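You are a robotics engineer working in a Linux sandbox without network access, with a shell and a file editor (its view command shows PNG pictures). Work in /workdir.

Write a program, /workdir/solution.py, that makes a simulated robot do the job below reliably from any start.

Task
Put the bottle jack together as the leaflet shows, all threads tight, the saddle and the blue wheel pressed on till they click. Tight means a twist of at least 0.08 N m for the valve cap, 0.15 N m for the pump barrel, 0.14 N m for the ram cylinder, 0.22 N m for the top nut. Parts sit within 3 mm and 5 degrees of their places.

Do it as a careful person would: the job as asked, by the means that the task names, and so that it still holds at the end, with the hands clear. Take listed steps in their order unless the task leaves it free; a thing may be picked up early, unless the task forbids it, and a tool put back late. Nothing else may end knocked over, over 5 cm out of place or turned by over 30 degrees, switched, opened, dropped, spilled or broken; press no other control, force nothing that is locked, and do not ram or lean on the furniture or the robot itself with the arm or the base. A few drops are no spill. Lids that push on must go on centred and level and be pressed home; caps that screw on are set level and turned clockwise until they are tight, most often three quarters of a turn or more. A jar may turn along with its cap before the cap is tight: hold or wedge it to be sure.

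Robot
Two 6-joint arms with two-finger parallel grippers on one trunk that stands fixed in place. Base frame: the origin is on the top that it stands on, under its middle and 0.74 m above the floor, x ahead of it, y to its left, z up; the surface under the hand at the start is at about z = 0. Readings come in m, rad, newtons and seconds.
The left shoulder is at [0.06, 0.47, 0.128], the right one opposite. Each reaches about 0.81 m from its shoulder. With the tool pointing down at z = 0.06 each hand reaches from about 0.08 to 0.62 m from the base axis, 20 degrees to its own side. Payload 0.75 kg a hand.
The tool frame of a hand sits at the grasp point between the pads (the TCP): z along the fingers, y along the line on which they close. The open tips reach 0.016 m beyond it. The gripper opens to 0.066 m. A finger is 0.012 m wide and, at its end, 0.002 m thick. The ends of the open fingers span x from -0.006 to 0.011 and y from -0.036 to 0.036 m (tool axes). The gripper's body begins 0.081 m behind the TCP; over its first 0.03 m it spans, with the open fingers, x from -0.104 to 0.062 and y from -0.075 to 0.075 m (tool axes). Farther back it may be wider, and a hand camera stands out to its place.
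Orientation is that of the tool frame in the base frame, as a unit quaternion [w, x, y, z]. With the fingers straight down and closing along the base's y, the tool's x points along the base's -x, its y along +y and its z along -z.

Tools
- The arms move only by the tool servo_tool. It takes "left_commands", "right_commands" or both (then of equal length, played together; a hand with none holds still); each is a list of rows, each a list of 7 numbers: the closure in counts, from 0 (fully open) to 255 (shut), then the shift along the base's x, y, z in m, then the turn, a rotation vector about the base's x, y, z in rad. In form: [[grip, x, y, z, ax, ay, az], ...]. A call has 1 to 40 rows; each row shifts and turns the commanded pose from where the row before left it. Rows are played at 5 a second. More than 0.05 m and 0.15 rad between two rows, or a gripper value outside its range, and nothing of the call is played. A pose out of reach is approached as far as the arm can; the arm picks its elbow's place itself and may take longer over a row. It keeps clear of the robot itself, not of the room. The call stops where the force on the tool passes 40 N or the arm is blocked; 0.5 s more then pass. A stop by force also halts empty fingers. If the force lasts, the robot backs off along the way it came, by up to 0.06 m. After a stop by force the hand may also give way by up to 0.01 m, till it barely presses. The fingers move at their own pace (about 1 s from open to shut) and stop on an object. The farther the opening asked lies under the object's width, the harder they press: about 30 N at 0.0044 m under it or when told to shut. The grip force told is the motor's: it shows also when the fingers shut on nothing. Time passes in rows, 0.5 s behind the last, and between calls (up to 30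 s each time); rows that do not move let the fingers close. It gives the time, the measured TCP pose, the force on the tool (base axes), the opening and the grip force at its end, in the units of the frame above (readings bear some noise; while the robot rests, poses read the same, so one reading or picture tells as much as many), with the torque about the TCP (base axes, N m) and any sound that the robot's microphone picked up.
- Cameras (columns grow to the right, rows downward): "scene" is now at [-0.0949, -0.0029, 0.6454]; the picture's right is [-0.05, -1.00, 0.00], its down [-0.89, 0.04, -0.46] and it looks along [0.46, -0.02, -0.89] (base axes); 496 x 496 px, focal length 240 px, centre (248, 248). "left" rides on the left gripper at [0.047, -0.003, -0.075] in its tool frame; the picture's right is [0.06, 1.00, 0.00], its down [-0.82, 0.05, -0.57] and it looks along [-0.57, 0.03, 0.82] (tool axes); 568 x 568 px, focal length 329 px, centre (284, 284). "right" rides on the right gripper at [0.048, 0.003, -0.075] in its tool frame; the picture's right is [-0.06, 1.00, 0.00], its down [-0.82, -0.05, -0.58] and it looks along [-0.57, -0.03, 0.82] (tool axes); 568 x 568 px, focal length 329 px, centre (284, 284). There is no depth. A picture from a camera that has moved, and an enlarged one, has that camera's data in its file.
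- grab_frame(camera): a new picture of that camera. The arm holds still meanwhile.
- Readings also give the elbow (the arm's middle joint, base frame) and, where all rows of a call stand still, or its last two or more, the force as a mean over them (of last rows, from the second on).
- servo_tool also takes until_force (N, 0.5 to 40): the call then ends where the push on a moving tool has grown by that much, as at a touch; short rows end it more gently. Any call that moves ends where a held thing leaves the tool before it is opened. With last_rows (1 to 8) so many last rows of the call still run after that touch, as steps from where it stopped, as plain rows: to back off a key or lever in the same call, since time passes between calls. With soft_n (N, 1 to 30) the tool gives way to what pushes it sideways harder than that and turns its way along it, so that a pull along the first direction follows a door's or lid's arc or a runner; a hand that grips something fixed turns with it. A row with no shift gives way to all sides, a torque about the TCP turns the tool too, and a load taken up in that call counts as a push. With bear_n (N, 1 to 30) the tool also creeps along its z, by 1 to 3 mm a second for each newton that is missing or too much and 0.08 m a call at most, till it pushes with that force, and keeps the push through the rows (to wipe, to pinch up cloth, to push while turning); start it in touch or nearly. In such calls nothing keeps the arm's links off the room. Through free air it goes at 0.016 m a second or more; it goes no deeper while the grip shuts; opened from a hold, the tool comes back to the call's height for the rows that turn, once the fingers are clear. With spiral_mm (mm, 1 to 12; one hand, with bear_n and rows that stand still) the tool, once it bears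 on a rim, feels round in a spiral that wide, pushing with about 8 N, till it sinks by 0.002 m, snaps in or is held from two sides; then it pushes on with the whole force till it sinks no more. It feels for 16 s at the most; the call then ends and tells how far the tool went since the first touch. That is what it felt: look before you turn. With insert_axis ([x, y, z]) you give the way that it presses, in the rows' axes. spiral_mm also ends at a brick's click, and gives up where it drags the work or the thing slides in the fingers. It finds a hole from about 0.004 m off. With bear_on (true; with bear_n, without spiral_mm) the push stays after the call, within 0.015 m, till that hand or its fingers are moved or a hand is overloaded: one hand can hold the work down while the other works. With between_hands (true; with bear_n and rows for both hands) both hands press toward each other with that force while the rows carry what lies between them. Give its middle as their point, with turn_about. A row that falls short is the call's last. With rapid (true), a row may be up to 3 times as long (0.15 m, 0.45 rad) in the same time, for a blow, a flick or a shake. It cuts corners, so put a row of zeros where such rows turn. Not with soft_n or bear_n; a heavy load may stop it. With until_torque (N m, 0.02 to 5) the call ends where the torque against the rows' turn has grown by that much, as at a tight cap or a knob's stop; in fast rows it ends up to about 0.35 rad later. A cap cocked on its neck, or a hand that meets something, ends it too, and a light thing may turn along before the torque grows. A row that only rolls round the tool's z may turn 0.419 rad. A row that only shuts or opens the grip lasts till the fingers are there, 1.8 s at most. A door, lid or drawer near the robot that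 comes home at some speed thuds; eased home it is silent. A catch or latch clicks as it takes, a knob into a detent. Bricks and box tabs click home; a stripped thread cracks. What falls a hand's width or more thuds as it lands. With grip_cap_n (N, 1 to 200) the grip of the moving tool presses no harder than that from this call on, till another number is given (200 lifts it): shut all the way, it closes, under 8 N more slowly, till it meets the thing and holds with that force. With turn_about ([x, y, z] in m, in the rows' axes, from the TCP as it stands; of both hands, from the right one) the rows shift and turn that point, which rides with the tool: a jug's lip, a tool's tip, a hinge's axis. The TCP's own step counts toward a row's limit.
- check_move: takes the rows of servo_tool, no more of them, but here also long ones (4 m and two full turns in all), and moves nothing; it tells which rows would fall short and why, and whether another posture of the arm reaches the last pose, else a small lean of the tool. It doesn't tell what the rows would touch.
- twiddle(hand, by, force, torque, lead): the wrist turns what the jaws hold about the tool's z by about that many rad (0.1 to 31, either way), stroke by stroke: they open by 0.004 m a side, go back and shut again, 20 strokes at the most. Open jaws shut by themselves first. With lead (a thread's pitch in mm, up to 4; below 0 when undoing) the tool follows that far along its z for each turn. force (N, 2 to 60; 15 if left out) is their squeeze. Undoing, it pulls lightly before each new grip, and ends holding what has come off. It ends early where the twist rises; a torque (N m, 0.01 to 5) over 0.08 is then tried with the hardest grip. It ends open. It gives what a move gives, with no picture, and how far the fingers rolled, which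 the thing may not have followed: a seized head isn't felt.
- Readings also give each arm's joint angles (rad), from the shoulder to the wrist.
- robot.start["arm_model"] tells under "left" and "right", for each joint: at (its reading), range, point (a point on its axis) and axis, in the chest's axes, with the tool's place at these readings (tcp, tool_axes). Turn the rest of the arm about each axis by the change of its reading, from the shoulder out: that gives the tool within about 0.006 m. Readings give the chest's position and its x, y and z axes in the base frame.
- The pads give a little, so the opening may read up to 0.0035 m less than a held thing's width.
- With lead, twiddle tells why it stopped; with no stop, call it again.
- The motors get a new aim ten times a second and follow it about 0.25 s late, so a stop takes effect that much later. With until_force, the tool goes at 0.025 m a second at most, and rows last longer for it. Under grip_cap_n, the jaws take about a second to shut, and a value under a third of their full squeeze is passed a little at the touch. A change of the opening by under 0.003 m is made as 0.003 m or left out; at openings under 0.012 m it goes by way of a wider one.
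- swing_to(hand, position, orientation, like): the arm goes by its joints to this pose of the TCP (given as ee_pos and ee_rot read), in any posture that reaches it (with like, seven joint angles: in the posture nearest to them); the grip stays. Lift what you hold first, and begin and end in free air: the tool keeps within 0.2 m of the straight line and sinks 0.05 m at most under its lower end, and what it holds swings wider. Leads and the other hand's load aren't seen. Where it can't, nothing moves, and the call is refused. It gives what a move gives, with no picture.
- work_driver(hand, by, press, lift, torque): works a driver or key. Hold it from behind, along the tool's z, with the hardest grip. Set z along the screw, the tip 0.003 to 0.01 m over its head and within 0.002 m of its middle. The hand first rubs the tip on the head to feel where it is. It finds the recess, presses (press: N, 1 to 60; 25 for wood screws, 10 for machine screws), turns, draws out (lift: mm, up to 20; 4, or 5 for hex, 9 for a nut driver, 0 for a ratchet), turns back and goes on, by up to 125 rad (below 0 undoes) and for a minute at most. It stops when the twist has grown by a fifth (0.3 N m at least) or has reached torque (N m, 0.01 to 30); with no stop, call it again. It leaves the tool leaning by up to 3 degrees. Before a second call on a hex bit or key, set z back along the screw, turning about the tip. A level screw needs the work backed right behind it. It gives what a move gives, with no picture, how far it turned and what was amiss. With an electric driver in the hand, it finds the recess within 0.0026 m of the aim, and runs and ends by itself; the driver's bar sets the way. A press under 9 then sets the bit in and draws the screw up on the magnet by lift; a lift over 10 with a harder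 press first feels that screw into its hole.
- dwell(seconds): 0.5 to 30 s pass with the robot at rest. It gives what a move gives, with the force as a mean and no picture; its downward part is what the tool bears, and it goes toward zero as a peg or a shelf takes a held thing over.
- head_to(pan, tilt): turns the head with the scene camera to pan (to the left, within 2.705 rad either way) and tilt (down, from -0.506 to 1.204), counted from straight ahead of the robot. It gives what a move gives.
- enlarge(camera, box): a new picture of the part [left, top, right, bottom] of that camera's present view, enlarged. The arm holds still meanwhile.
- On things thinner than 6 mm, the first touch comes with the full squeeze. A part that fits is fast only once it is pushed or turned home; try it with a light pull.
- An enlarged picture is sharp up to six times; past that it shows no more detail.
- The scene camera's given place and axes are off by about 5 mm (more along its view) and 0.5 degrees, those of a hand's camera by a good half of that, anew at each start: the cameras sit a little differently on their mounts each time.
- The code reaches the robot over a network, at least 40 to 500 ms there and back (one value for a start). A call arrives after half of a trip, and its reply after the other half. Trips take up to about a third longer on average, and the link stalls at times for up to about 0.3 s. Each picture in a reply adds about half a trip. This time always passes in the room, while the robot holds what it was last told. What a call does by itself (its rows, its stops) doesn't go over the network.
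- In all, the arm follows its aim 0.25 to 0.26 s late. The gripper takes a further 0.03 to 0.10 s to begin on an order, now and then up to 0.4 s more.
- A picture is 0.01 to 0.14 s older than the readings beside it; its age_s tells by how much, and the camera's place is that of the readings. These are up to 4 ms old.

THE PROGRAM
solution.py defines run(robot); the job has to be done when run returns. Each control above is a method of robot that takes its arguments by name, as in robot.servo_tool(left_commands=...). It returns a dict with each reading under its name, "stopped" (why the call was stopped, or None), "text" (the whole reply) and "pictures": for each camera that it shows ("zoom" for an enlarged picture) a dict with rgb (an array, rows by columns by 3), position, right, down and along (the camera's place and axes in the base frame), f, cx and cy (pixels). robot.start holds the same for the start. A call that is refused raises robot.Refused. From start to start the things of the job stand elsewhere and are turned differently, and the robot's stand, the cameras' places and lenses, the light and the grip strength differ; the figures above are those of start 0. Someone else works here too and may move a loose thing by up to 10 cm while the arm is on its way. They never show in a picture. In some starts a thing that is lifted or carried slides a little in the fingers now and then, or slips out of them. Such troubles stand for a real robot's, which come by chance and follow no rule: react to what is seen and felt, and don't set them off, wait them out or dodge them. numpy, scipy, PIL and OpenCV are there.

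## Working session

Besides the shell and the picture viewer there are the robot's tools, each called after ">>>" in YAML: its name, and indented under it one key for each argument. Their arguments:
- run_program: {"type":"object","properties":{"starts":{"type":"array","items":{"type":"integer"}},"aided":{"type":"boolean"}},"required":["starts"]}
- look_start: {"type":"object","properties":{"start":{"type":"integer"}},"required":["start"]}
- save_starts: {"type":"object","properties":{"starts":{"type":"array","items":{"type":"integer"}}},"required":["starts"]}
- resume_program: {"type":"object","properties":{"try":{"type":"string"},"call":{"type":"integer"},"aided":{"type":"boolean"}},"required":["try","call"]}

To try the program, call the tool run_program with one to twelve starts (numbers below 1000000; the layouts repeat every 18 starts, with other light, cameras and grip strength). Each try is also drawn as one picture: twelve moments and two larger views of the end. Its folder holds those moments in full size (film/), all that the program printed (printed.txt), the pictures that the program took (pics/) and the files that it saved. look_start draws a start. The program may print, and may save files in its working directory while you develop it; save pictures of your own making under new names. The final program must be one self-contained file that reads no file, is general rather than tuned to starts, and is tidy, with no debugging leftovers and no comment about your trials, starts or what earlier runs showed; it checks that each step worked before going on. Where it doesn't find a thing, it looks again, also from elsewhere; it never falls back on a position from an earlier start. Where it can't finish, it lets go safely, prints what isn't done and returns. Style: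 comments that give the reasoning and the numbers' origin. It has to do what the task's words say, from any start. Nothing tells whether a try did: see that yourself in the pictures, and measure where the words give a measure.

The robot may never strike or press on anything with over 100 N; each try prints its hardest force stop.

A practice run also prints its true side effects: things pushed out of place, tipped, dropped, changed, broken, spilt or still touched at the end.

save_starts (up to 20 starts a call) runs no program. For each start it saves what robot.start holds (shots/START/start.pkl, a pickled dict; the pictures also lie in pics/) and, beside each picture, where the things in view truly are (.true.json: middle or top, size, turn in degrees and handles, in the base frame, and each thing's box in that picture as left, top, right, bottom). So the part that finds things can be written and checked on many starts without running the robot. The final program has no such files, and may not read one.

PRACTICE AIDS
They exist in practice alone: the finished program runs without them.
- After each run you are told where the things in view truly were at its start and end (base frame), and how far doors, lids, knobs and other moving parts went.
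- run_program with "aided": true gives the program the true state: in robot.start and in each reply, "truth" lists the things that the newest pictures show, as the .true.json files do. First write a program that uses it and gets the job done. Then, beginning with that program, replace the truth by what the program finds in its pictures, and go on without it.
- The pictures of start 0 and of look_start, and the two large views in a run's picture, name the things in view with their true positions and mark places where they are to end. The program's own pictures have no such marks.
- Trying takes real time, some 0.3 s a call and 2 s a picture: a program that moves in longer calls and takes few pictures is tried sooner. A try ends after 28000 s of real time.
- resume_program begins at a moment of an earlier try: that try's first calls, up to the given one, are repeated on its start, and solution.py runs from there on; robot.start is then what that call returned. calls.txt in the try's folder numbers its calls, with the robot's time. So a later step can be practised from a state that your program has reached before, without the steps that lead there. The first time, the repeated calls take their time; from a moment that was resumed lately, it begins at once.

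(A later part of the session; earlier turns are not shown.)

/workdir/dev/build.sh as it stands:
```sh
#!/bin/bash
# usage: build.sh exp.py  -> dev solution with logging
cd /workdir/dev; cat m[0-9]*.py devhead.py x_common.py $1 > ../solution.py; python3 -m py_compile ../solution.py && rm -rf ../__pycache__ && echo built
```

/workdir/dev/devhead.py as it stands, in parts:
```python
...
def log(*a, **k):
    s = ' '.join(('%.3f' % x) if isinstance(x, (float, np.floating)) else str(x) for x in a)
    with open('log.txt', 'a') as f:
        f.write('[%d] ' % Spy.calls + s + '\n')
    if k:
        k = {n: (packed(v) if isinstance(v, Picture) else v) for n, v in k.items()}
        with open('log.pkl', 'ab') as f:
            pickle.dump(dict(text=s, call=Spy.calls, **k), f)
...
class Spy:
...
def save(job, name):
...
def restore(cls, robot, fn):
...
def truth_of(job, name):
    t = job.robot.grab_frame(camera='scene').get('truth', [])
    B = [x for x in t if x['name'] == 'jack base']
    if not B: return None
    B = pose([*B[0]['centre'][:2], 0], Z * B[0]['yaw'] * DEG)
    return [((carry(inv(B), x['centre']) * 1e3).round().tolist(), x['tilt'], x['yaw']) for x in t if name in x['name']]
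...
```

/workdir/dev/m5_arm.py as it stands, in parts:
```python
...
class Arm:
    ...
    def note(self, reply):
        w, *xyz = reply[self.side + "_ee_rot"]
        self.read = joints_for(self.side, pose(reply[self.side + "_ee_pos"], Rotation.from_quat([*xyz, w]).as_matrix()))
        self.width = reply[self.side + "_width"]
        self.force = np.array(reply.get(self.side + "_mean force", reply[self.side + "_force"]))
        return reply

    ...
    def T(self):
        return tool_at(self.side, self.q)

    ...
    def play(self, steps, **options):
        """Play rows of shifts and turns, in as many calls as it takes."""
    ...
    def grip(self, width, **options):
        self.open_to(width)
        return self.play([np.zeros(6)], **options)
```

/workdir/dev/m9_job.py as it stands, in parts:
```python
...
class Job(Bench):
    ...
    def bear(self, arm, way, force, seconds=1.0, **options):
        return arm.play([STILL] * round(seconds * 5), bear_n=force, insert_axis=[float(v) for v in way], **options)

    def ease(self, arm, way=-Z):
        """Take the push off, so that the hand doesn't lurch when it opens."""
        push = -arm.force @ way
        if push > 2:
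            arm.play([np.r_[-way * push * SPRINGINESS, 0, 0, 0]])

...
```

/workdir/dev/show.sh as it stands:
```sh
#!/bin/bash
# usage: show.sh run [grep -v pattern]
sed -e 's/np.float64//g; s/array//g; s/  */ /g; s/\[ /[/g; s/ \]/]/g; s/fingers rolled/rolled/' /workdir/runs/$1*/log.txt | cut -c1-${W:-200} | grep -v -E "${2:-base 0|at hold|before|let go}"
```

View /tmp/a.png

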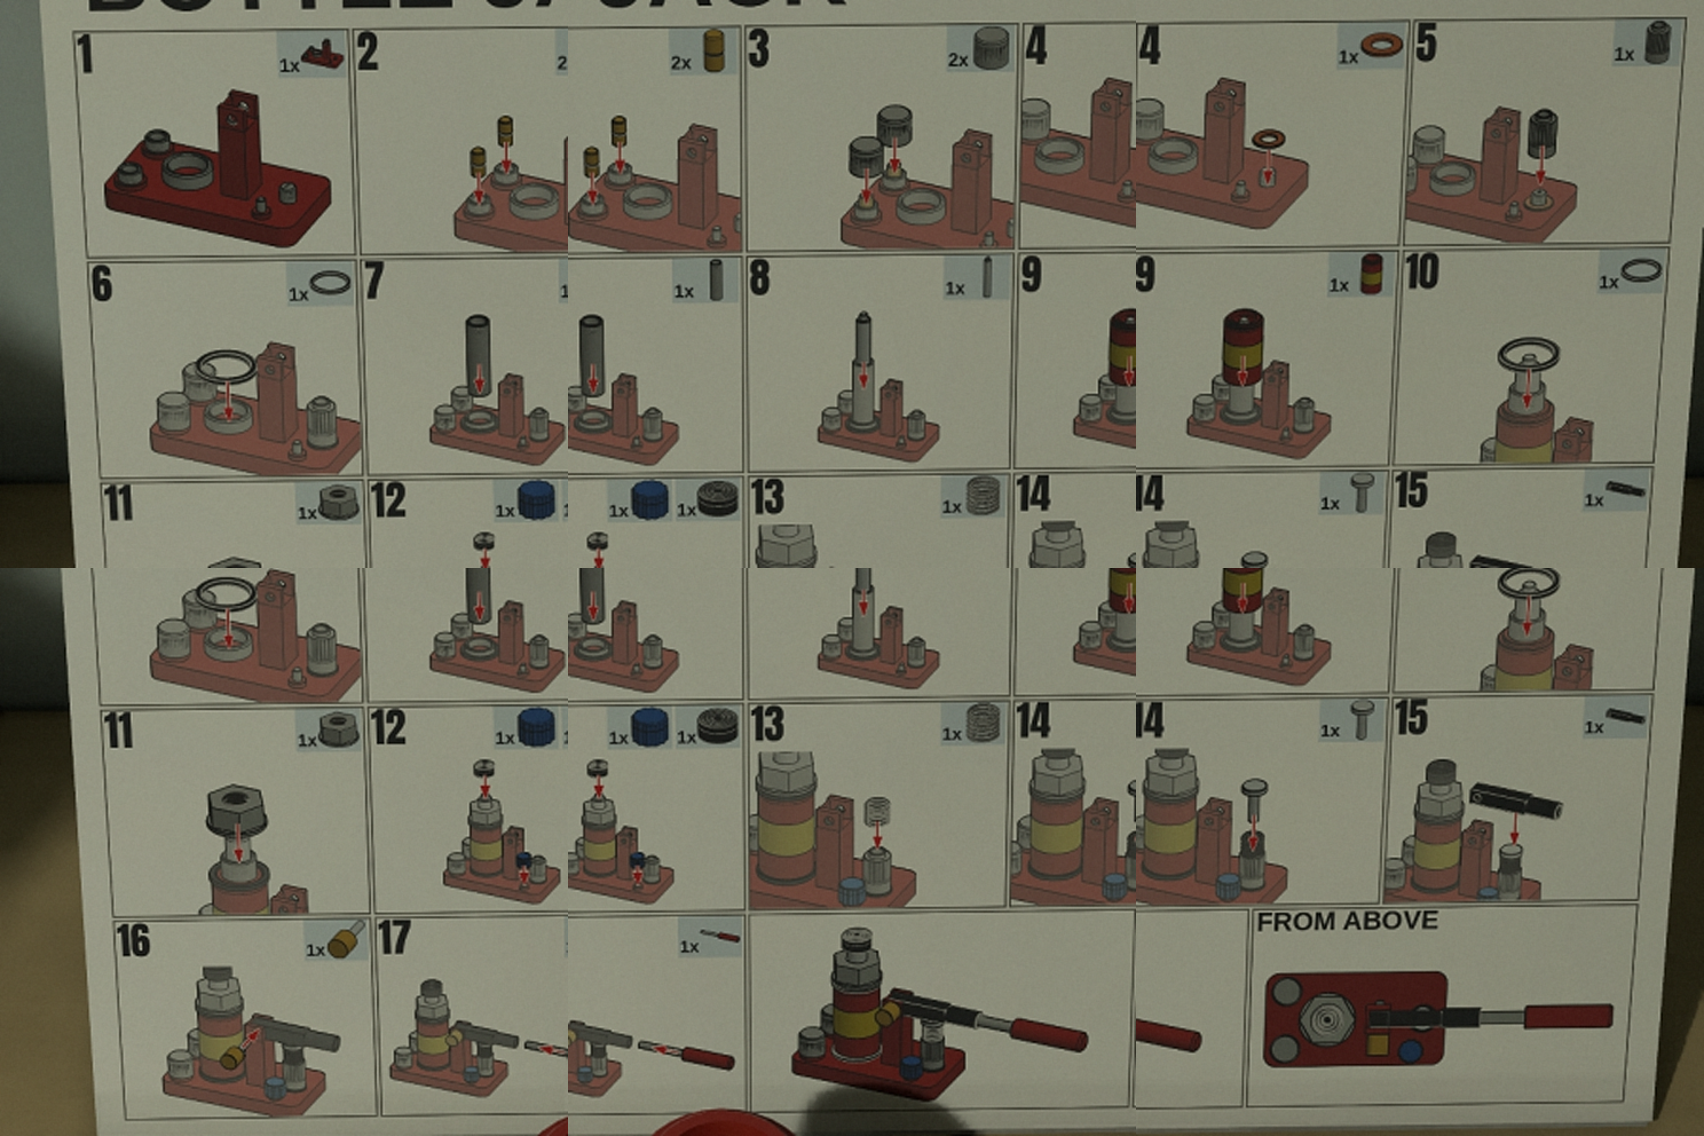

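```bash
cd /workdir/dev; export OMP_NUM_THREADS=1; python3 - <<'E'
from PIL import Image, ImageDraw
import glob
fs=sorted(glob.glob('../runs/005_start0/pics/*zoom.png'))
ims=[Image.open(f).convert('RGB') for f in fs]
print(len(ims),[i.size for i in ims][:3])
W=Image.new('RGB',(6*250,3*250))
for k,i in enumerate(ims[:18]):
    j=i.resize((250,250)); ImageDraw.Draw(j).text((100,3),fs[k][-12:],fill=(255,0,0)); W.paste(j,(250*(k%6),250*(k//6)))
W.save('/tmp/a.png')
E
grep -n "ram cylinder" -r ../shots/3/pics/*.true.json | head -3; python3 - <<'E'
import json,glob
for s in range(18):
    for f in sorted(glob.glob(f'/workdir/shots/{s}/pics/*scene.true.json')):
        d=json.load(open(f))
        L=d if isinstance(d,list) else d.get('things',d)
        for t in L:
            if 'cylinder' in t['name']: print(s,t)
E
```

```text
32 [(568, 568), (568, 568), (568, 568)]
../shots/3/pics/000_left.true.json:1:{"time_s": 0.0, "things": [{"name": "jack base", "centre": [0.279, 0.058, 0.051], "size": [0.174, 0.094, 0.102], "yaw": -90.0, "tilt": 0, "foot_top_z": [0.0, 0.102], "box": [79, 0, 318, 114]}, {"name": "check valve", "centre": [0.366, 0.176, 0.012], "size": [0.012, 0.012, 0.024], "yaw": -30.0, "tilt": 0, "foot_top_z": [0.0, 0.024], "box": [327, 154, 343, 173]}, {"name": "copper washer", "centre": [0.428, 0.322, 0.017], "size": [0.027, 0.027, 0.002], "yaw": -96.0, "tilt": 0, "foot_top_z": [0.016, 0.019], "box": [448, 220, 475, 244]}, {"name": "return spring", "centre": [0.36, -0.166, 0.01], "size": [0.022, 0.022, 0.02], "yaw": -20.0, "tilt": 0, "foot_top_z": [0.0, 0.02]}, {"name": "pump plunger", "centre": [0.474, 0.128, 0.021], "size": [0.025, 0.025, 0.042], "yaw": -127.0, "tilt": 0, "foot_top_z": [0.0, 0.042], "box": [266, 251, 289, 283]}, {"name": "tank seal", "centre": [0.461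, 0.458, 0.019], "size": [0.053, 0.053, 0.005], "yaw": -96.0, "tilt": 0, "foot_top_z": [0.016, 0.021], "box": [538, 244, 568, 284]}, {"name": "tank seal", "centre": [0.452, 0.378, 0.019], "size": [0.053, 0.053, 0.005], "yaw": -96.0, "tilt": 0, "foot_top_z": [0.016, 0.021], "box": [478, 232, 530, 267]}, {"name": "jack ram", "centre": [0.52, -0.152, 0.073], "size": [0.022, 0.022, 0.146], "yaw": -67.0, "tilt": 0, "foot_top_z": [0.0, 0.146]}, {"name": "oil tank", "centre": [0.351, 0.475, 0.045], "size": [0.049, 0.049, 0.09], "yaw": -175.0, "tilt": 0, "foot_top_z": [0.0, 0.09]}, {"name": "pump lever", "centre": [0.332, -0.095, 0.009], "size": [0.107, 0.019, 0.019], "yaw": -26.0, "tilt": 0, "foot_top_z": [0.0, 0.019], "box": [5, 25, 50, 164]}, {"name": "pivot pin", "centre": [0.462, 0.024, 0.01], "size": [0.019, 0.056, 0.019], "yaw": 169.0, "tilt": 0, "foot_top_z": [0.0, 0.019], "box": [170, 236, 211, 259]}, {"name": "jack handle", "centre": [0.338, -0.255, 0.011], "size": [0.165, 0.021, 0.021], "yaw": 33.0, "tilt": 0, "foot_top_z": [0.0, 0.021]}, {"name": "valve cap", "centre": [0.312, 0.394, 0.013], "size": [0.028, 0.028, 0.025], "yaw": 166.0, "tilt": 0, "foot_top_z": [0.0, 0.025], "box": [557, 103, 568, 132]}, {"name": "valve cap", "centre": [0.265, 0.199, 0.013], "size": [0.028, 0.028, 0.025], "yaw": 84.0, "tilt": 0, "foot_top_z": [0.0, 0.025], "box": [361, 6, 406, 55]}, {"name": "pump barrel", "centre": [0.449, -0.07, 0.013], "size": [0.025, 0.025, 0.041], "yaw": -138.0, "tilt": 90, "foot_top_z": [0.0, 0.025], "box": [67, 211, 102, 232]}, {"name": "ram cylinder", "centre": [0.118, 0.239, 0.015], "size": [0.031, 0.031, 0.115], "yaw": 104.0, "tilt": 90, "foot_top_z": [0.0, 0.031]}]}
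../shots/3/pics/000_right.true.json:1:{"time_s": 0.0, "things": [{"name": "jack base", "centre": [0.279, 0.058, 0.051], "size": [0.174, 0.094, 0.102], "yaw": -90.0, "tilt": 0, "foot_top_z": [0.0, 0.102], "box": [436, 0, 568, 119]}, {"name": "check valve", "centre": [0.366, 0.176, 0.012], "size": [0.012, 0.012, 0.024], "yaw": -30.0, "tilt": 0, "foot_top_z": [0.0, 0.024]}, {"name": "copper washer", "centre": [0.428, 0.322, 0.017], "size": [0.027, 0.027, 0.002], "yaw": -96.0, "tilt": 0, "foot_top_z": [0.016, 0.019]}, {"name": "return spring", "centre": [0.36, -0.166, 0.01], "size": [0.022, 0.022, 0.02], "yaw": -20.0, "tilt": 0, "foot_top_z": [0.0, 0.02], "box": [246, 146, 275, 180]}, {"name": "pump plunger", "centre": [0.474, 0.128, 0.021], "size": [0.025, 0.025, 0.042], "yaw": -127.0, "tilt": 0, "foot_top_z": [0.0, 0.042]}, {"name": "tank seal", "centre": [0.461, 0.458, 0.019], "size": [0.053, 0.053, 0.005], "yaw": -96.0, "tilt": 0, "foot_top_z": [0.016, 0.021]}, {"name": "tank seal", "centre": [0.452, 0.378, 0.019], "size": [0.053, 0.053, 0.005], "yaw": -96.0, "tilt": 0, "foot_top_z": [0.016, 0.021]}, {"name": "jack ram", "centre": [0.52, -0.152, 0.073], "size": [0.022, 0.022, 0.146], "yaw": -67.0, "tilt": 0, "foot_top_z": [0.0, 0.146], "box": [265, 292, 291, 419]}, {"name": "oil tank", "centre": [0.351, 0.475, 0.045], "size": [0.049, 0.049, 0.09], "yaw": -175.0, "tilt": 0, "foot_top_z": [0.0, 0.09]}, {"name": "pump lever", "centre": [0.332, -0.095, 0.009], "size": [0.107, 0.019, 0.019], "yaw": -26.0, "tilt": 0, "foot_top_z": [0.0, 0.019], "box": [307, 45, 403, 192]}, {"name": "pivot pin", "centre": [0.462, 0.024, 0.01], "size": [0.019, 0.056, 0.019], "yaw": 169.0, "tilt": 0, "foot_top_z": [0.0, 0.019]}, {"name": "jack handle", "centre": [0.338, -0.255, 0.011], "size": [0.165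, 0.021, 0.021], "yaw": 33.0, "tilt": 0, "foot_top_z": [0.0, 0.021], "box": [52, 23, 224, 221]}, {"name": "valve cap", "centre": [0.312, 0.394, 0.013], "size": [0.028, 0.028, 0.025], "yaw": 166.0, "tilt": 0, "foot_top_z": [0.0, 0.025]}, {"name": "valve cap", "centre": [0.265, 0.199, 0.013], "size": [0.028, 0.028, 0.025], "yaw": 84.0, "tilt": 0, "foot_top_z": [0.0, 0.025]}, {"name": "pump barrel", "centre": [0.449, -0.07, 0.013], "size": [0.025, 0.025, 0.041], "yaw": -138.0, "tilt": 90, "foot_top_z": [0.0, 0.025], "box": [342, 235, 383, 277]}, {"name": "ram cylinder", "centre": [0.118, 0.239, 0.015], "size": [0.031, 0.031, 0.115], "yaw": 104.0, "tilt": 90, "foot_top_z": [0.0, 0.031]}]}
../shots/3/pics/000_scene.true.json:1:{"time_s": 0.0, "things": [{"name": "jack base", "centre": [0.279, 0.058, 0.051], "size": [0.174, 0.094, 0.102], "yaw": -90.0, "tilt": 0, "foot_top_z": [0.0, 0.102], "box": [230, 238, 282, 272]}, {"name": "check valve", "centre": [0.366, 0.176, 0.012], "size": [0.012, 0.012, 0.024], "yaw": -30.0, "tilt": 0, "foot_top_z": [0.0, 0.024]}, {"name": "copper washer", "centre": [0.428, 0.322, 0.017], "size": [0.027, 0.027, 0.002], "yaw": -96.0, "tilt": 0, "foot_top_z": [0.016, 0.019]}, {"name": "return spring", "centre": [0.36, -0.166, 0.01], "size": [0.022, 0.022, 0.02], "yaw": -20.0, "tilt": 0, "foot_top_z": [0.0, 0.02], "box": [318, 243, 325, 251]}, {"name": "pump plunger", "centre": [0.474, 0.128, 0.021], "size": [0.025, 0.025, 0.042], "yaw": -127.0, "tilt": 0, "foot_top_z": [0.0, 0.042], "box": [245, 204, 251, 214]}, {"name": "tank seal", "centre": [0.461, 0.458, 0.019], "size": [0.053, 0.053, 0.005], "yaw": -96.0, "tilt": 0, "foot_top_z": [0.016, 0.021], "box": [162, 196, 176, 206]}, {"name": "tank seal", "centre": [0.452, 0.378, 0.019], "size": [0.053,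 0.053, 0.005], "yaw": -96.0, "tilt": 0, "foot_top_z": [0.016, 0.021], "box": [180, 200, 194, 210]}, {"name": "jack ram", "centre": [0.52, -0.152, 0.073], "size": [0.022, 0.022, 0.146], "yaw": -67.0, "tilt": 0, "foot_top_z": [0.0, 0.146]}, {"name": "oil tank", "centre": [0.351, 0.475, 0.045], "size": [0.049, 0.049, 0.09], "yaw": -175.0, "tilt": 0, "foot_top_z": [0.0, 0.09], "box": [140, 203, 162, 228]}, {"name": "pump lever", "centre": [0.332, -0.095, 0.009], "size": [0.107, 0.019, 0.019], "yaw": -26.0, "tilt": 0, "foot_top_z": [0.0, 0.019], "box": [291, 238, 311, 263]}, {"name": "pivot pin", "centre": [0.462, 0.024, 0.01], "size": [0.019, 0.056, 0.019], "yaw": 169.0, "tilt": 0, "foot_top_z": [0.0, 0.019], "box": [265, 213, 280, 220]}, {"name": "jack handle", "centre": [0.338, -0.255, 0.011], "size": [0.165, 0.021, 0.021], "yaw": 33.0, "tilt": 0, "foot_top_z": [0.0, 0.021], "box": [332, 236, 364, 276]}, {"name": "valve cap", "centre": [0.312, 0.394, 0.013], "size": [0.028, 0.028, 0.025], "yaw": 166.0, "tilt": 0, "foot_top_z": [0.0, 0.025], "box": [165, 228, 175, 238]}, {"name": "valve cap", "centre": [0.265, 0.199, 0.013], "size": [0.028, 0.028, 0.025], "yaw": 84.0, "tilt": 0, "foot_top_z": [0.0, 0.025], "box": [212, 246, 221, 257]}, {"name": "pump barrel", "centre": [0.449, -0.07, 0.013], "size": [0.025, 0.025, 0.041], "yaw": -138.0, "tilt": 90, "foot_top_z": [0.0, 0.025], "box": [291, 217, 302, 228]}, {"name": "ram cylinder", "centre": [0.118, 0.239, 0.015], "size": [0.031, 0.031, 0.115], "yaw": 104.0, "tilt": 90, "foot_top_z": [0.0, 0.031], "box": [172, 282, 211, 294]}]}
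3 {'name': 'ram cylinder', 'centre': [0.118, 0.239, 0.015], 'size': [0.031, 0.031, 0.115], 'yaw': 104.0, 'tilt': 90, 'foot_top_z': [0.0, 0.031], 'box': [172, 282, 211, 294]}
4 {'name': 'ram cylinder', 'centre': [0.104, 0.283, 0.015], 'size': [0.031, 0.031, 0.115], 'yaw': -167.0, 'tilt': 90, 'foot_top_z': [0.0, 0.031], 'box': [152, 278, 164, 317]}
5 {'name': 'ram cylinder', 'centre': [0.349, -0.062, 0.015], 'size': [0.031, 0.031, 0.115], 'yaw': -130.0, 'tilt': 90, 'foot_top_z': [0.0, 0.031], 'box': [246, 237, 274, 259]}
6 {'name': 'ram cylinder', 'centre': [0.34, 0.37, 0.015], 'size': [0.031, 0.031, 0.115], 'yaw': 89.0, 'tilt': 90, 'foot_top_z': [0.0, 0.031], 'box': [132, 240, 167, 250]}
7 {'name': 'ram cylinder', 'centre': [0.189, 0.236, 0.015], 'size': [0.031, 0.031, 0.115], 'yaw': -14.0, 'tilt': 90, 'foot_top_z': [0.0, 0.031], 'box': [160, 229, 186, 268]}
8 {'name': 'ram cylinder', 'centre': [0.539, 0.385, 0.015], 'size': [0.031, 0.031, 0.115], 'yaw': 125.0, 'tilt': 90, 'foot_top_z': [0.0, 0.031], 'box': [138, 168, 173, 188]}
9 {'name': 'ram cylinder', 'centre': [0.366, 0.08, 0.015], 'size': [0.031, 0.031, 0.115], 'yaw': -71.0, 'tilt': 90, 'foot_top_z': [0.0, 0.031], 'box': [208, 235, 242, 253]}
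10 {'name': 'ram cylinder', 'centre': [0.404, -0.041, 0.015], 'size': [0.031, 0.031, 0.115], 'yaw': 22.0, 'tilt': 90, 'foot_top_z': [0.0, 0.031], 'box': [251, 225, 273, 256]}
12 {'name': 'ram cylinder', 'centre': [0.269, -0.103, 0.015], 'size': [0.031, 0.031, 0.115], 'yaw': 14.0, 'tilt': 90, 'foot_top_z': [0.0, 0.031], 'box': [251, 243, 272, 274]}
13 {'name': 'ram cylinder', 'centre': [0.495, 0.077, 0.015], 'size': [0.031, 0.031, 0.115], 'yaw': 70.0, 'tilt': 90, 'foot_top_z': [0.0, 0.031], 'box': [231, 173, 260, 190]}
14 {'name': 'ram cylinder', 'centre': [0.443, 0.004, 0.015], 'size': [0.031, 0.031, 0.115], 'yaw': -138.0, 'tilt': 90, 'foot_top_z': [0.0, 0.031], 'box': [228, 196, 259, 217]}
15 {'name': 'ram cylinder', 'centre': [0.348, 0.049, 0.015], 'size': [0.031, 0.031, 0.115], 'yaw': -108.0, 'tilt': 90, 'foot_top_z': [0.0, 0.031], 'box': [235, 213, 272, 236]}
16 {'name': 'ram cylinder', 'centre': [0.178, 0.158, 0.015], 'size': [0.031, 0.031, 0.115], 'yaw': -106.0, 'tilt': 90, 'foot_top_z': [0.0, 0.031], 'box': [190, 280, 223, 298]}
17 {'name': 'ram cylinder', 'centre': [0.477, 0.007, 0.015], 'size': [0.031, 0.031, 0.115], 'yaw': -112.0, 'tilt': 90, 'foot_top_z': [0.0, 0.031], 'box': [216, 205, 245, 219]}
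```

View /tmp/a.png

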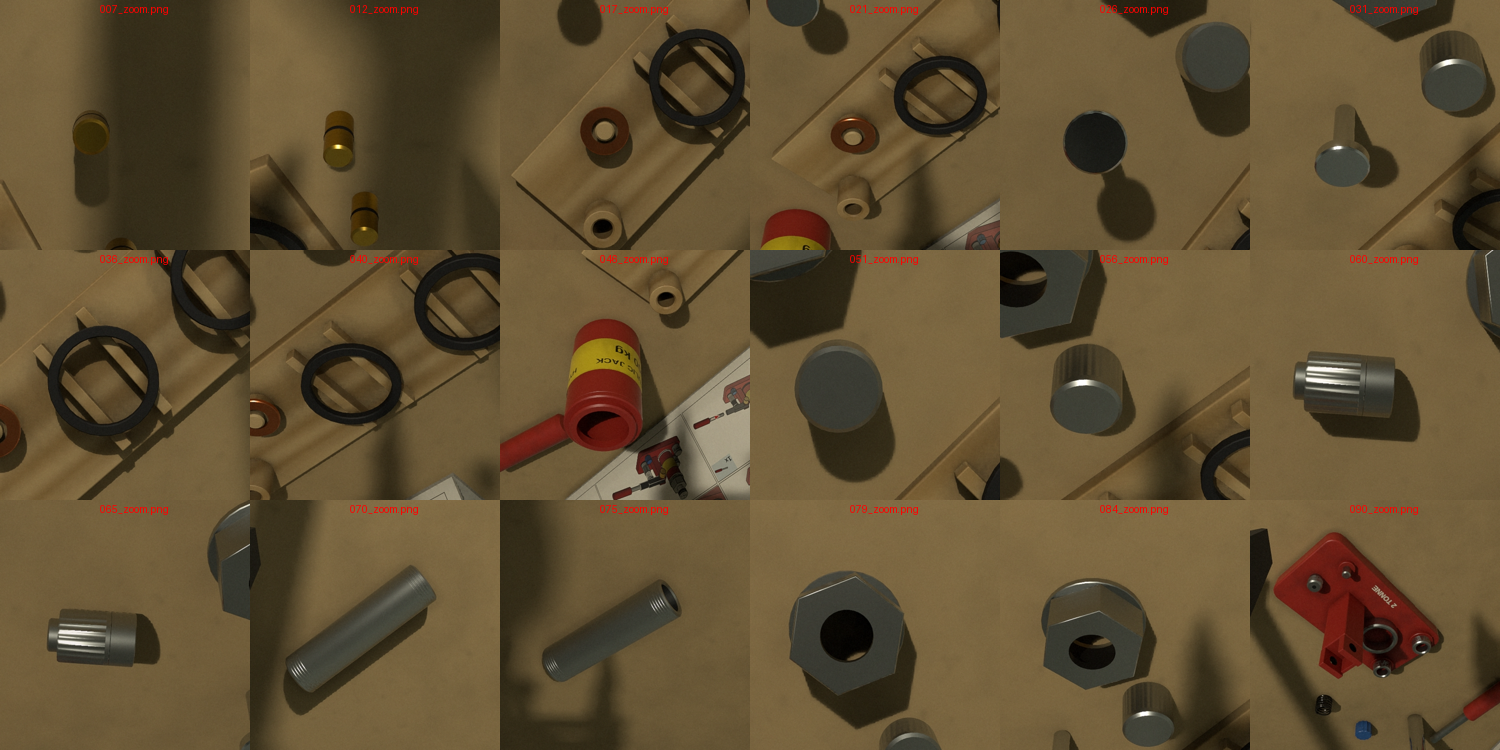

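```bash
cd /workdir/dev; export OMP_NUM_THREADS=1; python3 - <<'E'
from PIL import Image, ImageDraw
import glob, numpy as np
ims=[]
for n,ang in (('070',-40),('075',-33)):
    i=Image.open(f'../runs/005_start0/pics/{n}_zoom.png').convert('RGB').resize((1420,1420),Image.BICUBIC).rotate(ang,Image.BICUBIC)
    a=np.clip(np.array(i).astype(float)*1.7,0,255).astype(np.uint8)
    ims.append(a[520:980])
Image.fromarray(np.vstack(ims)).save('/tmp/a.png')
E
ls ../runs/031_start3 ../runs/031_start3/pics | head -40; tail -c 1500 ../runs/031_start3/replies.txt
```

```text
../runs/031_start3:
calls.txt
film
film.png
log.pkl
log.txt
pics
printed.txt
replies.txt
solution.py
state_trouble.pkl

../runs/031_start3/pics:
583_scene.json
583_scene.png
585_left.json
585_left.png
597_left.json
597_left.png
604_left.json
604_left.png
615_left.json
615_left.png
622_left.json
622_left.png
ock: 1398.0 | left_ee_pos: [0.2788, 0.0785, 0.1323] | left_force: [3.9, -7.2, 0.0] | left_moment: [0.13, 0.08, 0.04] | left_width: 0.0422 | left_grasp_force: 0.1
[610] twiddle {'hand': 'left', 'by': 3.036872898470133, 'force': 20, 'torque': 0.21000000000000002, 'lead': 1.5}
    clock: 1406.6 | left_ee_pos: [0.2784, 0.0789, 0.1321] | left_force: [3.9, -5.3, 0.2] | left_mean force: [3.28, -5.51, 0.04] | left_moment: [0.05, 0.06, 0.01] | left_width: 0.0488 | left_grasp_force: 0.1 | fingers rolled: 3.037 | strokes: 2
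[611] servo_tool {'left_commands': 38}
    clock: 1414.8 | left_ee_pos: [0.2762, 0.0761, 0.1351] | left_force: [-2.2, 4.2, -0.4] | left_moment: [0.08, 0.01, -0.05] | left_width: 0.0425 | left_grasp_force: 0.1
[612] servo_tool {'left_commands': 1}
    clock: 1415.7 | left_ee_pos: [0.2788, 0.0763, 0.1241] | left_force: [3.6, -6.4, 0.9] | left_moment: [0.12, 0.03, 0.0] | left_width: 0.0425 | left_grasp_force: 0.1
[613] servo_tool {'left_commands': 1}
    clock: 1416.6 | left_ee_pos: [0.2782, 0.0779, 0.1322] | left_force: [3.7, -6.7, 0.3] | left_moment: [0.09, -0.01, -0.01] | left_width: 0.0425 | left_grasp_force: 0.1
[614] twiddle {'hand': 'left', 'by': 3.036872898470133, 'force': 20, 'torque': 0.21000000000000002, 'lead': 1.5}
    clock: 1425.2 | left_ee_pos: [0.2783, 0.0786, 0.1327] | left_force: [3.3, -4.6, -0.5] | left_mean force: [2.53, -4.86, -0.13] | left_moment: [0.02, 0.06, 0.04] | left_width: 0.0485 | left_grasp_force: 0.0 | fingers rolled: 3.037 | strokes: 2
```

View /tmp/a.png

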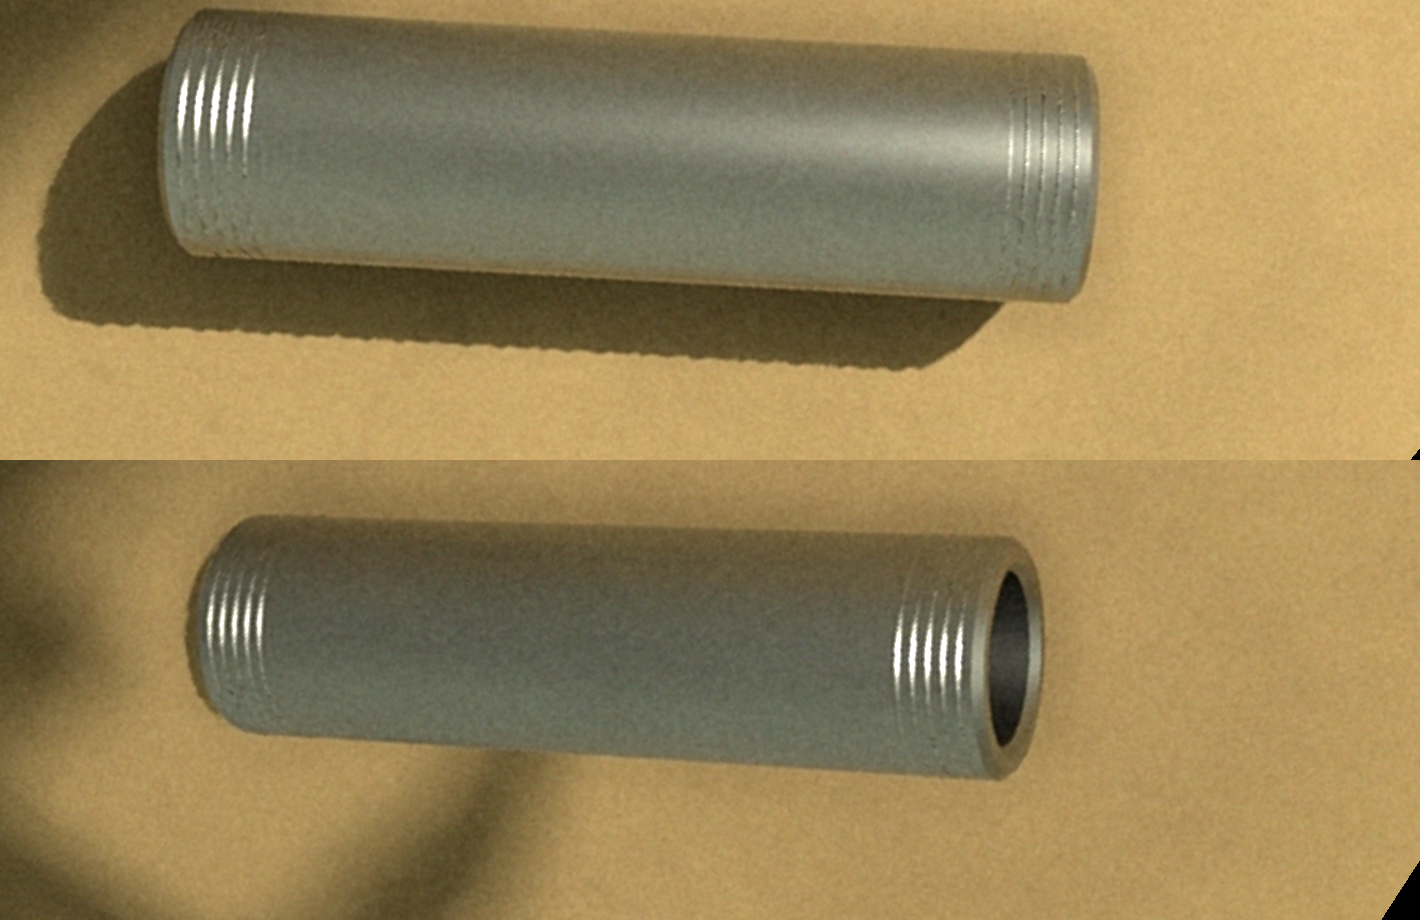

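```bash
cd /workdir/dev; tail -45 ../runs/031_start3/calls.txt | cut -c1-150 | head -12; cat x_common.py | head -20; cat > x_c.py <<'E'


def run(robot):
    robot = Spy(robot)
    b = restore(Job, robot, '/workdir/runs/031_start3/state_trouble.pkl')
    arm = b.arms['left']
    arm.note(robot.start)
    def tr(tag, r=None):
        log(tag, truth_of(b, 'cyl'), 'z %.1f' % (arm.T[2, 3] * 1e3), arm.force, '' if r is None else ' | '.join(l for l in r['text'].split('\n') if not l.startswith(('chest', 'head', 'left_e', 'left_j', 'right', 'clock'))))
    tr('start')
    arm.play([np.r_[0, 0, 0, 0, 0, 0.14]] * 20)
    tr('unwound')
    arm.grip(0)
    r = b.bear(arm, -Z, 10, 2); tr('pressed', r)
    for k in range(2):
        r = arm.play([np.r_[0, 0, 0, 0, 0, -0.1]] * 10, bear_n=10); tr('turned', r)
    b.ease(arm)
    for k in range(4):
        r = arm.play([np.r_[0, 0, 0.003, 0, 0, 0]]); tr('lifted', r)
    for k in range(2):
        r = arm.play([np.r_[0, 0, 0, 0, 0, 0.1]] * 10); tr('back', r)
    for k in range(2):
        r = arm.play([np.r_[0, 0, -0.0006, 0, 0, -0.1]] * 10); tr('screwed', r)
E
./build.sh x_c.py
```

```text
570 1252.3 s servo_tool
571 1253.2 s servo_tool
572 1254.2 s servo_tool
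573 1255.1 s servo_tool
574 1255.9 s servo_tool
575 1257.8 s servo_tool
576 1259.5 s servo_tool
577 1260.4 s servo_tool
578 1261.8 s servo_tool
579 1263.9 s servo_tool
580 1272.7 s twiddle
581 1281.3 s servo_tool
built
```

>>> resume_program:
  try: "031_start3"
  call: 614
  aided: true

```text
start 3: the program ran to its end; ended at 1458 s after 27 calls; force stops 0; side effects: jack cylinder is still touched; picture: runs/032_start3/film.png
truly, at the start (base frame, m): jack base middle [0.279, 0.058, 0.051], turned -90.0 degrees; check valve middle [0.366, 0.176, 0.012], turned -30.0 degrees; copper washer middle [0.428, 0.322, 0.017], turned -96.0 degrees; return spring middle [0.36, -0.166, 0.01], turned -20.0 degrees; pump plunger middle [0.474, 0.128, 0.021], turned -127.0 degrees; tank seal middle [0.461, 0.458, 0.019], turned -96.0 degrees; tank seal middle [0.452, 0.378, 0.019], turned -96.0 degrees; jack ram middle [0.52, -0.152, 0.073], turned -67.0 degrees; oil tank middle [0.351, 0.475, 0.045], turned -175.0 degrees; pump lever middle [0.332, -0.095, 0.009], turned -26.0 degrees; pivot pin middle [0.462, 0.024, 0.01], turned 169.0 degrees; jack handle middle [0.338, -0.255, 0.011], turned 33.0 degrees; valve cap middle [0.312, 0.394, 0.013], turned 166.0 degrees; valve cap middle [0.265, 0.199, 0.013], turned 84.0 degrees; pump barrel middle [0.449, -0.07, 0.013], turned -138.0 degrees; ram cylinder middle [0.118, 0.239, 0.015], turned 104.0 degrees
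truly, at the end (base frame, m): jack base middle [0.28, 0.055, 0.051], turned -90.0 degrees; return spring middle [0.36, -0.166, 0.01], turned -20.0 degrees; tank seal middle [0.461, 0.458, 0.019], turned -96.0 degrees; tank seal middle [0.281, 0.081, 0.021], turned -92.0 degrees; jack ram middle [0.52, -0.152, 0.073], turned -67.0 degrees; oil tank middle [0.351, 0.475, 0.045], turned -175.0 degrees; pump lever middle [0.332, -0.095, 0.009], turned -26.0 degrees; pivot pin middle [0.462, 0.024, 0.01], turned 169.0 degrees; jack handle middle [0.338, -0.255, 0.011], turned 33.0 degrees; valve cap middle [0.251, 0.122, 0.036], turned 61.0 degrees; valve cap middle [0.309, 0.122, 0.036], turned 61.0 degrees; pump barrel middle [0.28, -0.01, 0.041], turned 88.0 degrees; ram cylinder middle [0.28, 0.081, 0.076], turned -45.0 degrees; top nut middle [0.214, 0.294, 0.013], turned -81.0 degrees; jack saddle middle [0.177, 0.043, 0.008], turned -84.0 degrees; release wheel middle [0.444, -0.275, 0.009], turned 81.0 degrees
```

```bash
cd /workdir/dev; W=300 ./show.sh 032
```

```text
[615] start [([-26.0, 0.0, 76.0], 180, 71.0)] z 130.4 [2.56 -4.74 0.] 
[617] unwound [([-26.0, 0.0, 76.0], 180, 71.0)] z 137.0 [-1.8 4.1 -1.4] 
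[620] pressed [([-25.0, 1.0, 76.0], 178, 70.0)] z 136.8 [0.13 -1.61 10.89] left_force: [0.8, -2.2, 12.0] | left_mean force: [0.13, -1.61, 10.89] | left_moment: [0.1, 0.04, 0.03] | left_width: 0.0311 | left_grasp_force: 32.7 | left joints allow a turn about the tool's z of: [3.491, -2.443]
[622] turned [([-24.0, 0.0, 76.0], 177, 14.0)] z 135.5 [0.2 -1.6 12.6] left_force: [0.2, -1.6, 12.6] | left_moment: [0.13, 0.34, 0.18] | left_width: 0.0311 | left_grasp_force: 33.0 | left joints allow a turn about the tool's z of: [2.618, -3.491]
[624] turned [([-26.0, 0.0, 76.0], 179, -44.0)] z 133.8 [-0.4 -0.2 8.5] left_force: [-0.4, -0.2, 8.5] | left_moment: [0.14, 0.09, 0.14] | left_width: 0.0311 | left_grasp_force: 33.4 | left joints allow a turn about the tool's z of: [1.571, -4.363]
[627] lifted [([-27.0, -1.0, 77.0], 179, -45.0)] z 134.9 [-2.4 4.2 -1.8] left_force: [-2.4, 4.2, -1.8] | left_moment: [-0.27, -0.2, 0.0] | left_width: 0.0307 | left_grasp_force: 33.6 | left joints allow a turn about the tool's z of: [1.571, -4.363]
[629] lifted [([-27.0, -1.0, 78.0], 179, -45.0)] z 136.1 [-1.1 4.2 -2.2] left_force: [-1.1, 4.2, -2.2] | left_moment: [-0.35, -0.23, 0.0] | left_width: 0.0307 | left_grasp_force: 33.3 | left joints allow a turn about the tool's z of: [1.571, -4.363]
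[631] lifted [([-27.0, -1.0, 82.0], 179, -45.0)] z 140.0 [-3.3 4.5 -5.1] left_force: [-3.3, 4.5, -5.1] | left_moment: [-0.11, -0.14, 0.0] | left_width: 0.0307 | left_grasp_force: 32.5 | left joints allow a turn about the tool's z of: [1.571, -4.363]
[633] lifted [([-27.0, -1.0, 84.0], 179, -45.0)] z 142.3 [-3.3 6.1 -5.2] left_force: [-3.3, 6.1, -5.2] | left_moment: [-0.12, -0.12, -0.01] | left_width: 0.0307 | left_grasp_force: 33.5 | left joints allow a turn about the tool's z of: [1.571, -4.363]
[635] back [([-26.0, 0.0, 86.0], 177, 11.0)] z 144.4 [-2.3 4.8 -4.1] left_force: [-2.3, 4.8, -4.1] | left_moment: [-0.2, -0.09, -0.01] | left_width: 0.0307 | left_grasp_force: 33.2 | left joints allow a turn about the tool's z of: [2.618, -3.491]
[637] back [([-27.0, 1.0, 88.0], 177, 68.0)] z 145.7 [-3.2 5.1 -4.3] left_force: [-3.2, 5.1, -4.3] | left_moment: [-0.22, -0.12, -0.04] | left_width: 0.0307 | left_grasp_force: 32.7 | left joints allow a turn about the tool's z of: [3.491, -2.443]
[639] screwed [([-25.0, 0.0, 76.0], 178, 11.0)] z 134.2 [2.1 -6.1 -2.2] left_force: [2.1, -6.1, -2.2] | left_moment: [0.11, 0.17, 0.0] | left_width: 0.0307 | left_grasp_force: 33.0 | left joints allow a turn about the tool's z of: [2.618, -3.491]
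[641] screwed [([-26.0, 0.0, 76.0], 179, -45.0)] z 133.6 [2.8 -5.7 4.4] left_force: [2.8, -5.7, 4.4] | left_moment: [0.23, 0.01, 0.04] | left_width: 0.0307 | left_grasp_force: 33.2 | left joints allow a turn about the tool's z of: [1.571, -4.363]
```

```bash
cd /workdir/dev; export OMP_NUM_THREADS=1; python3 - <<'E'
from PIL import Image, ImageDraw
import glob, numpy as np
ims=[]
for n in ('585','597','604','615'):
    i=Image.open(f'../runs/031_start3/pics/{n}_left.png').convert('RGB').crop((134,110,434,410)).resize((750,750),Image.BICUBIC)
    ims.append(np.clip(np.array(i).astype(float)*1.5,0,255).astype(np.uint8))
Image.fromarray(np.vstack([np.hstack(ims[:2]),np.hstack(ims[2:])])).save('/tmp/a.png')
E
```

```text
(no output)
```

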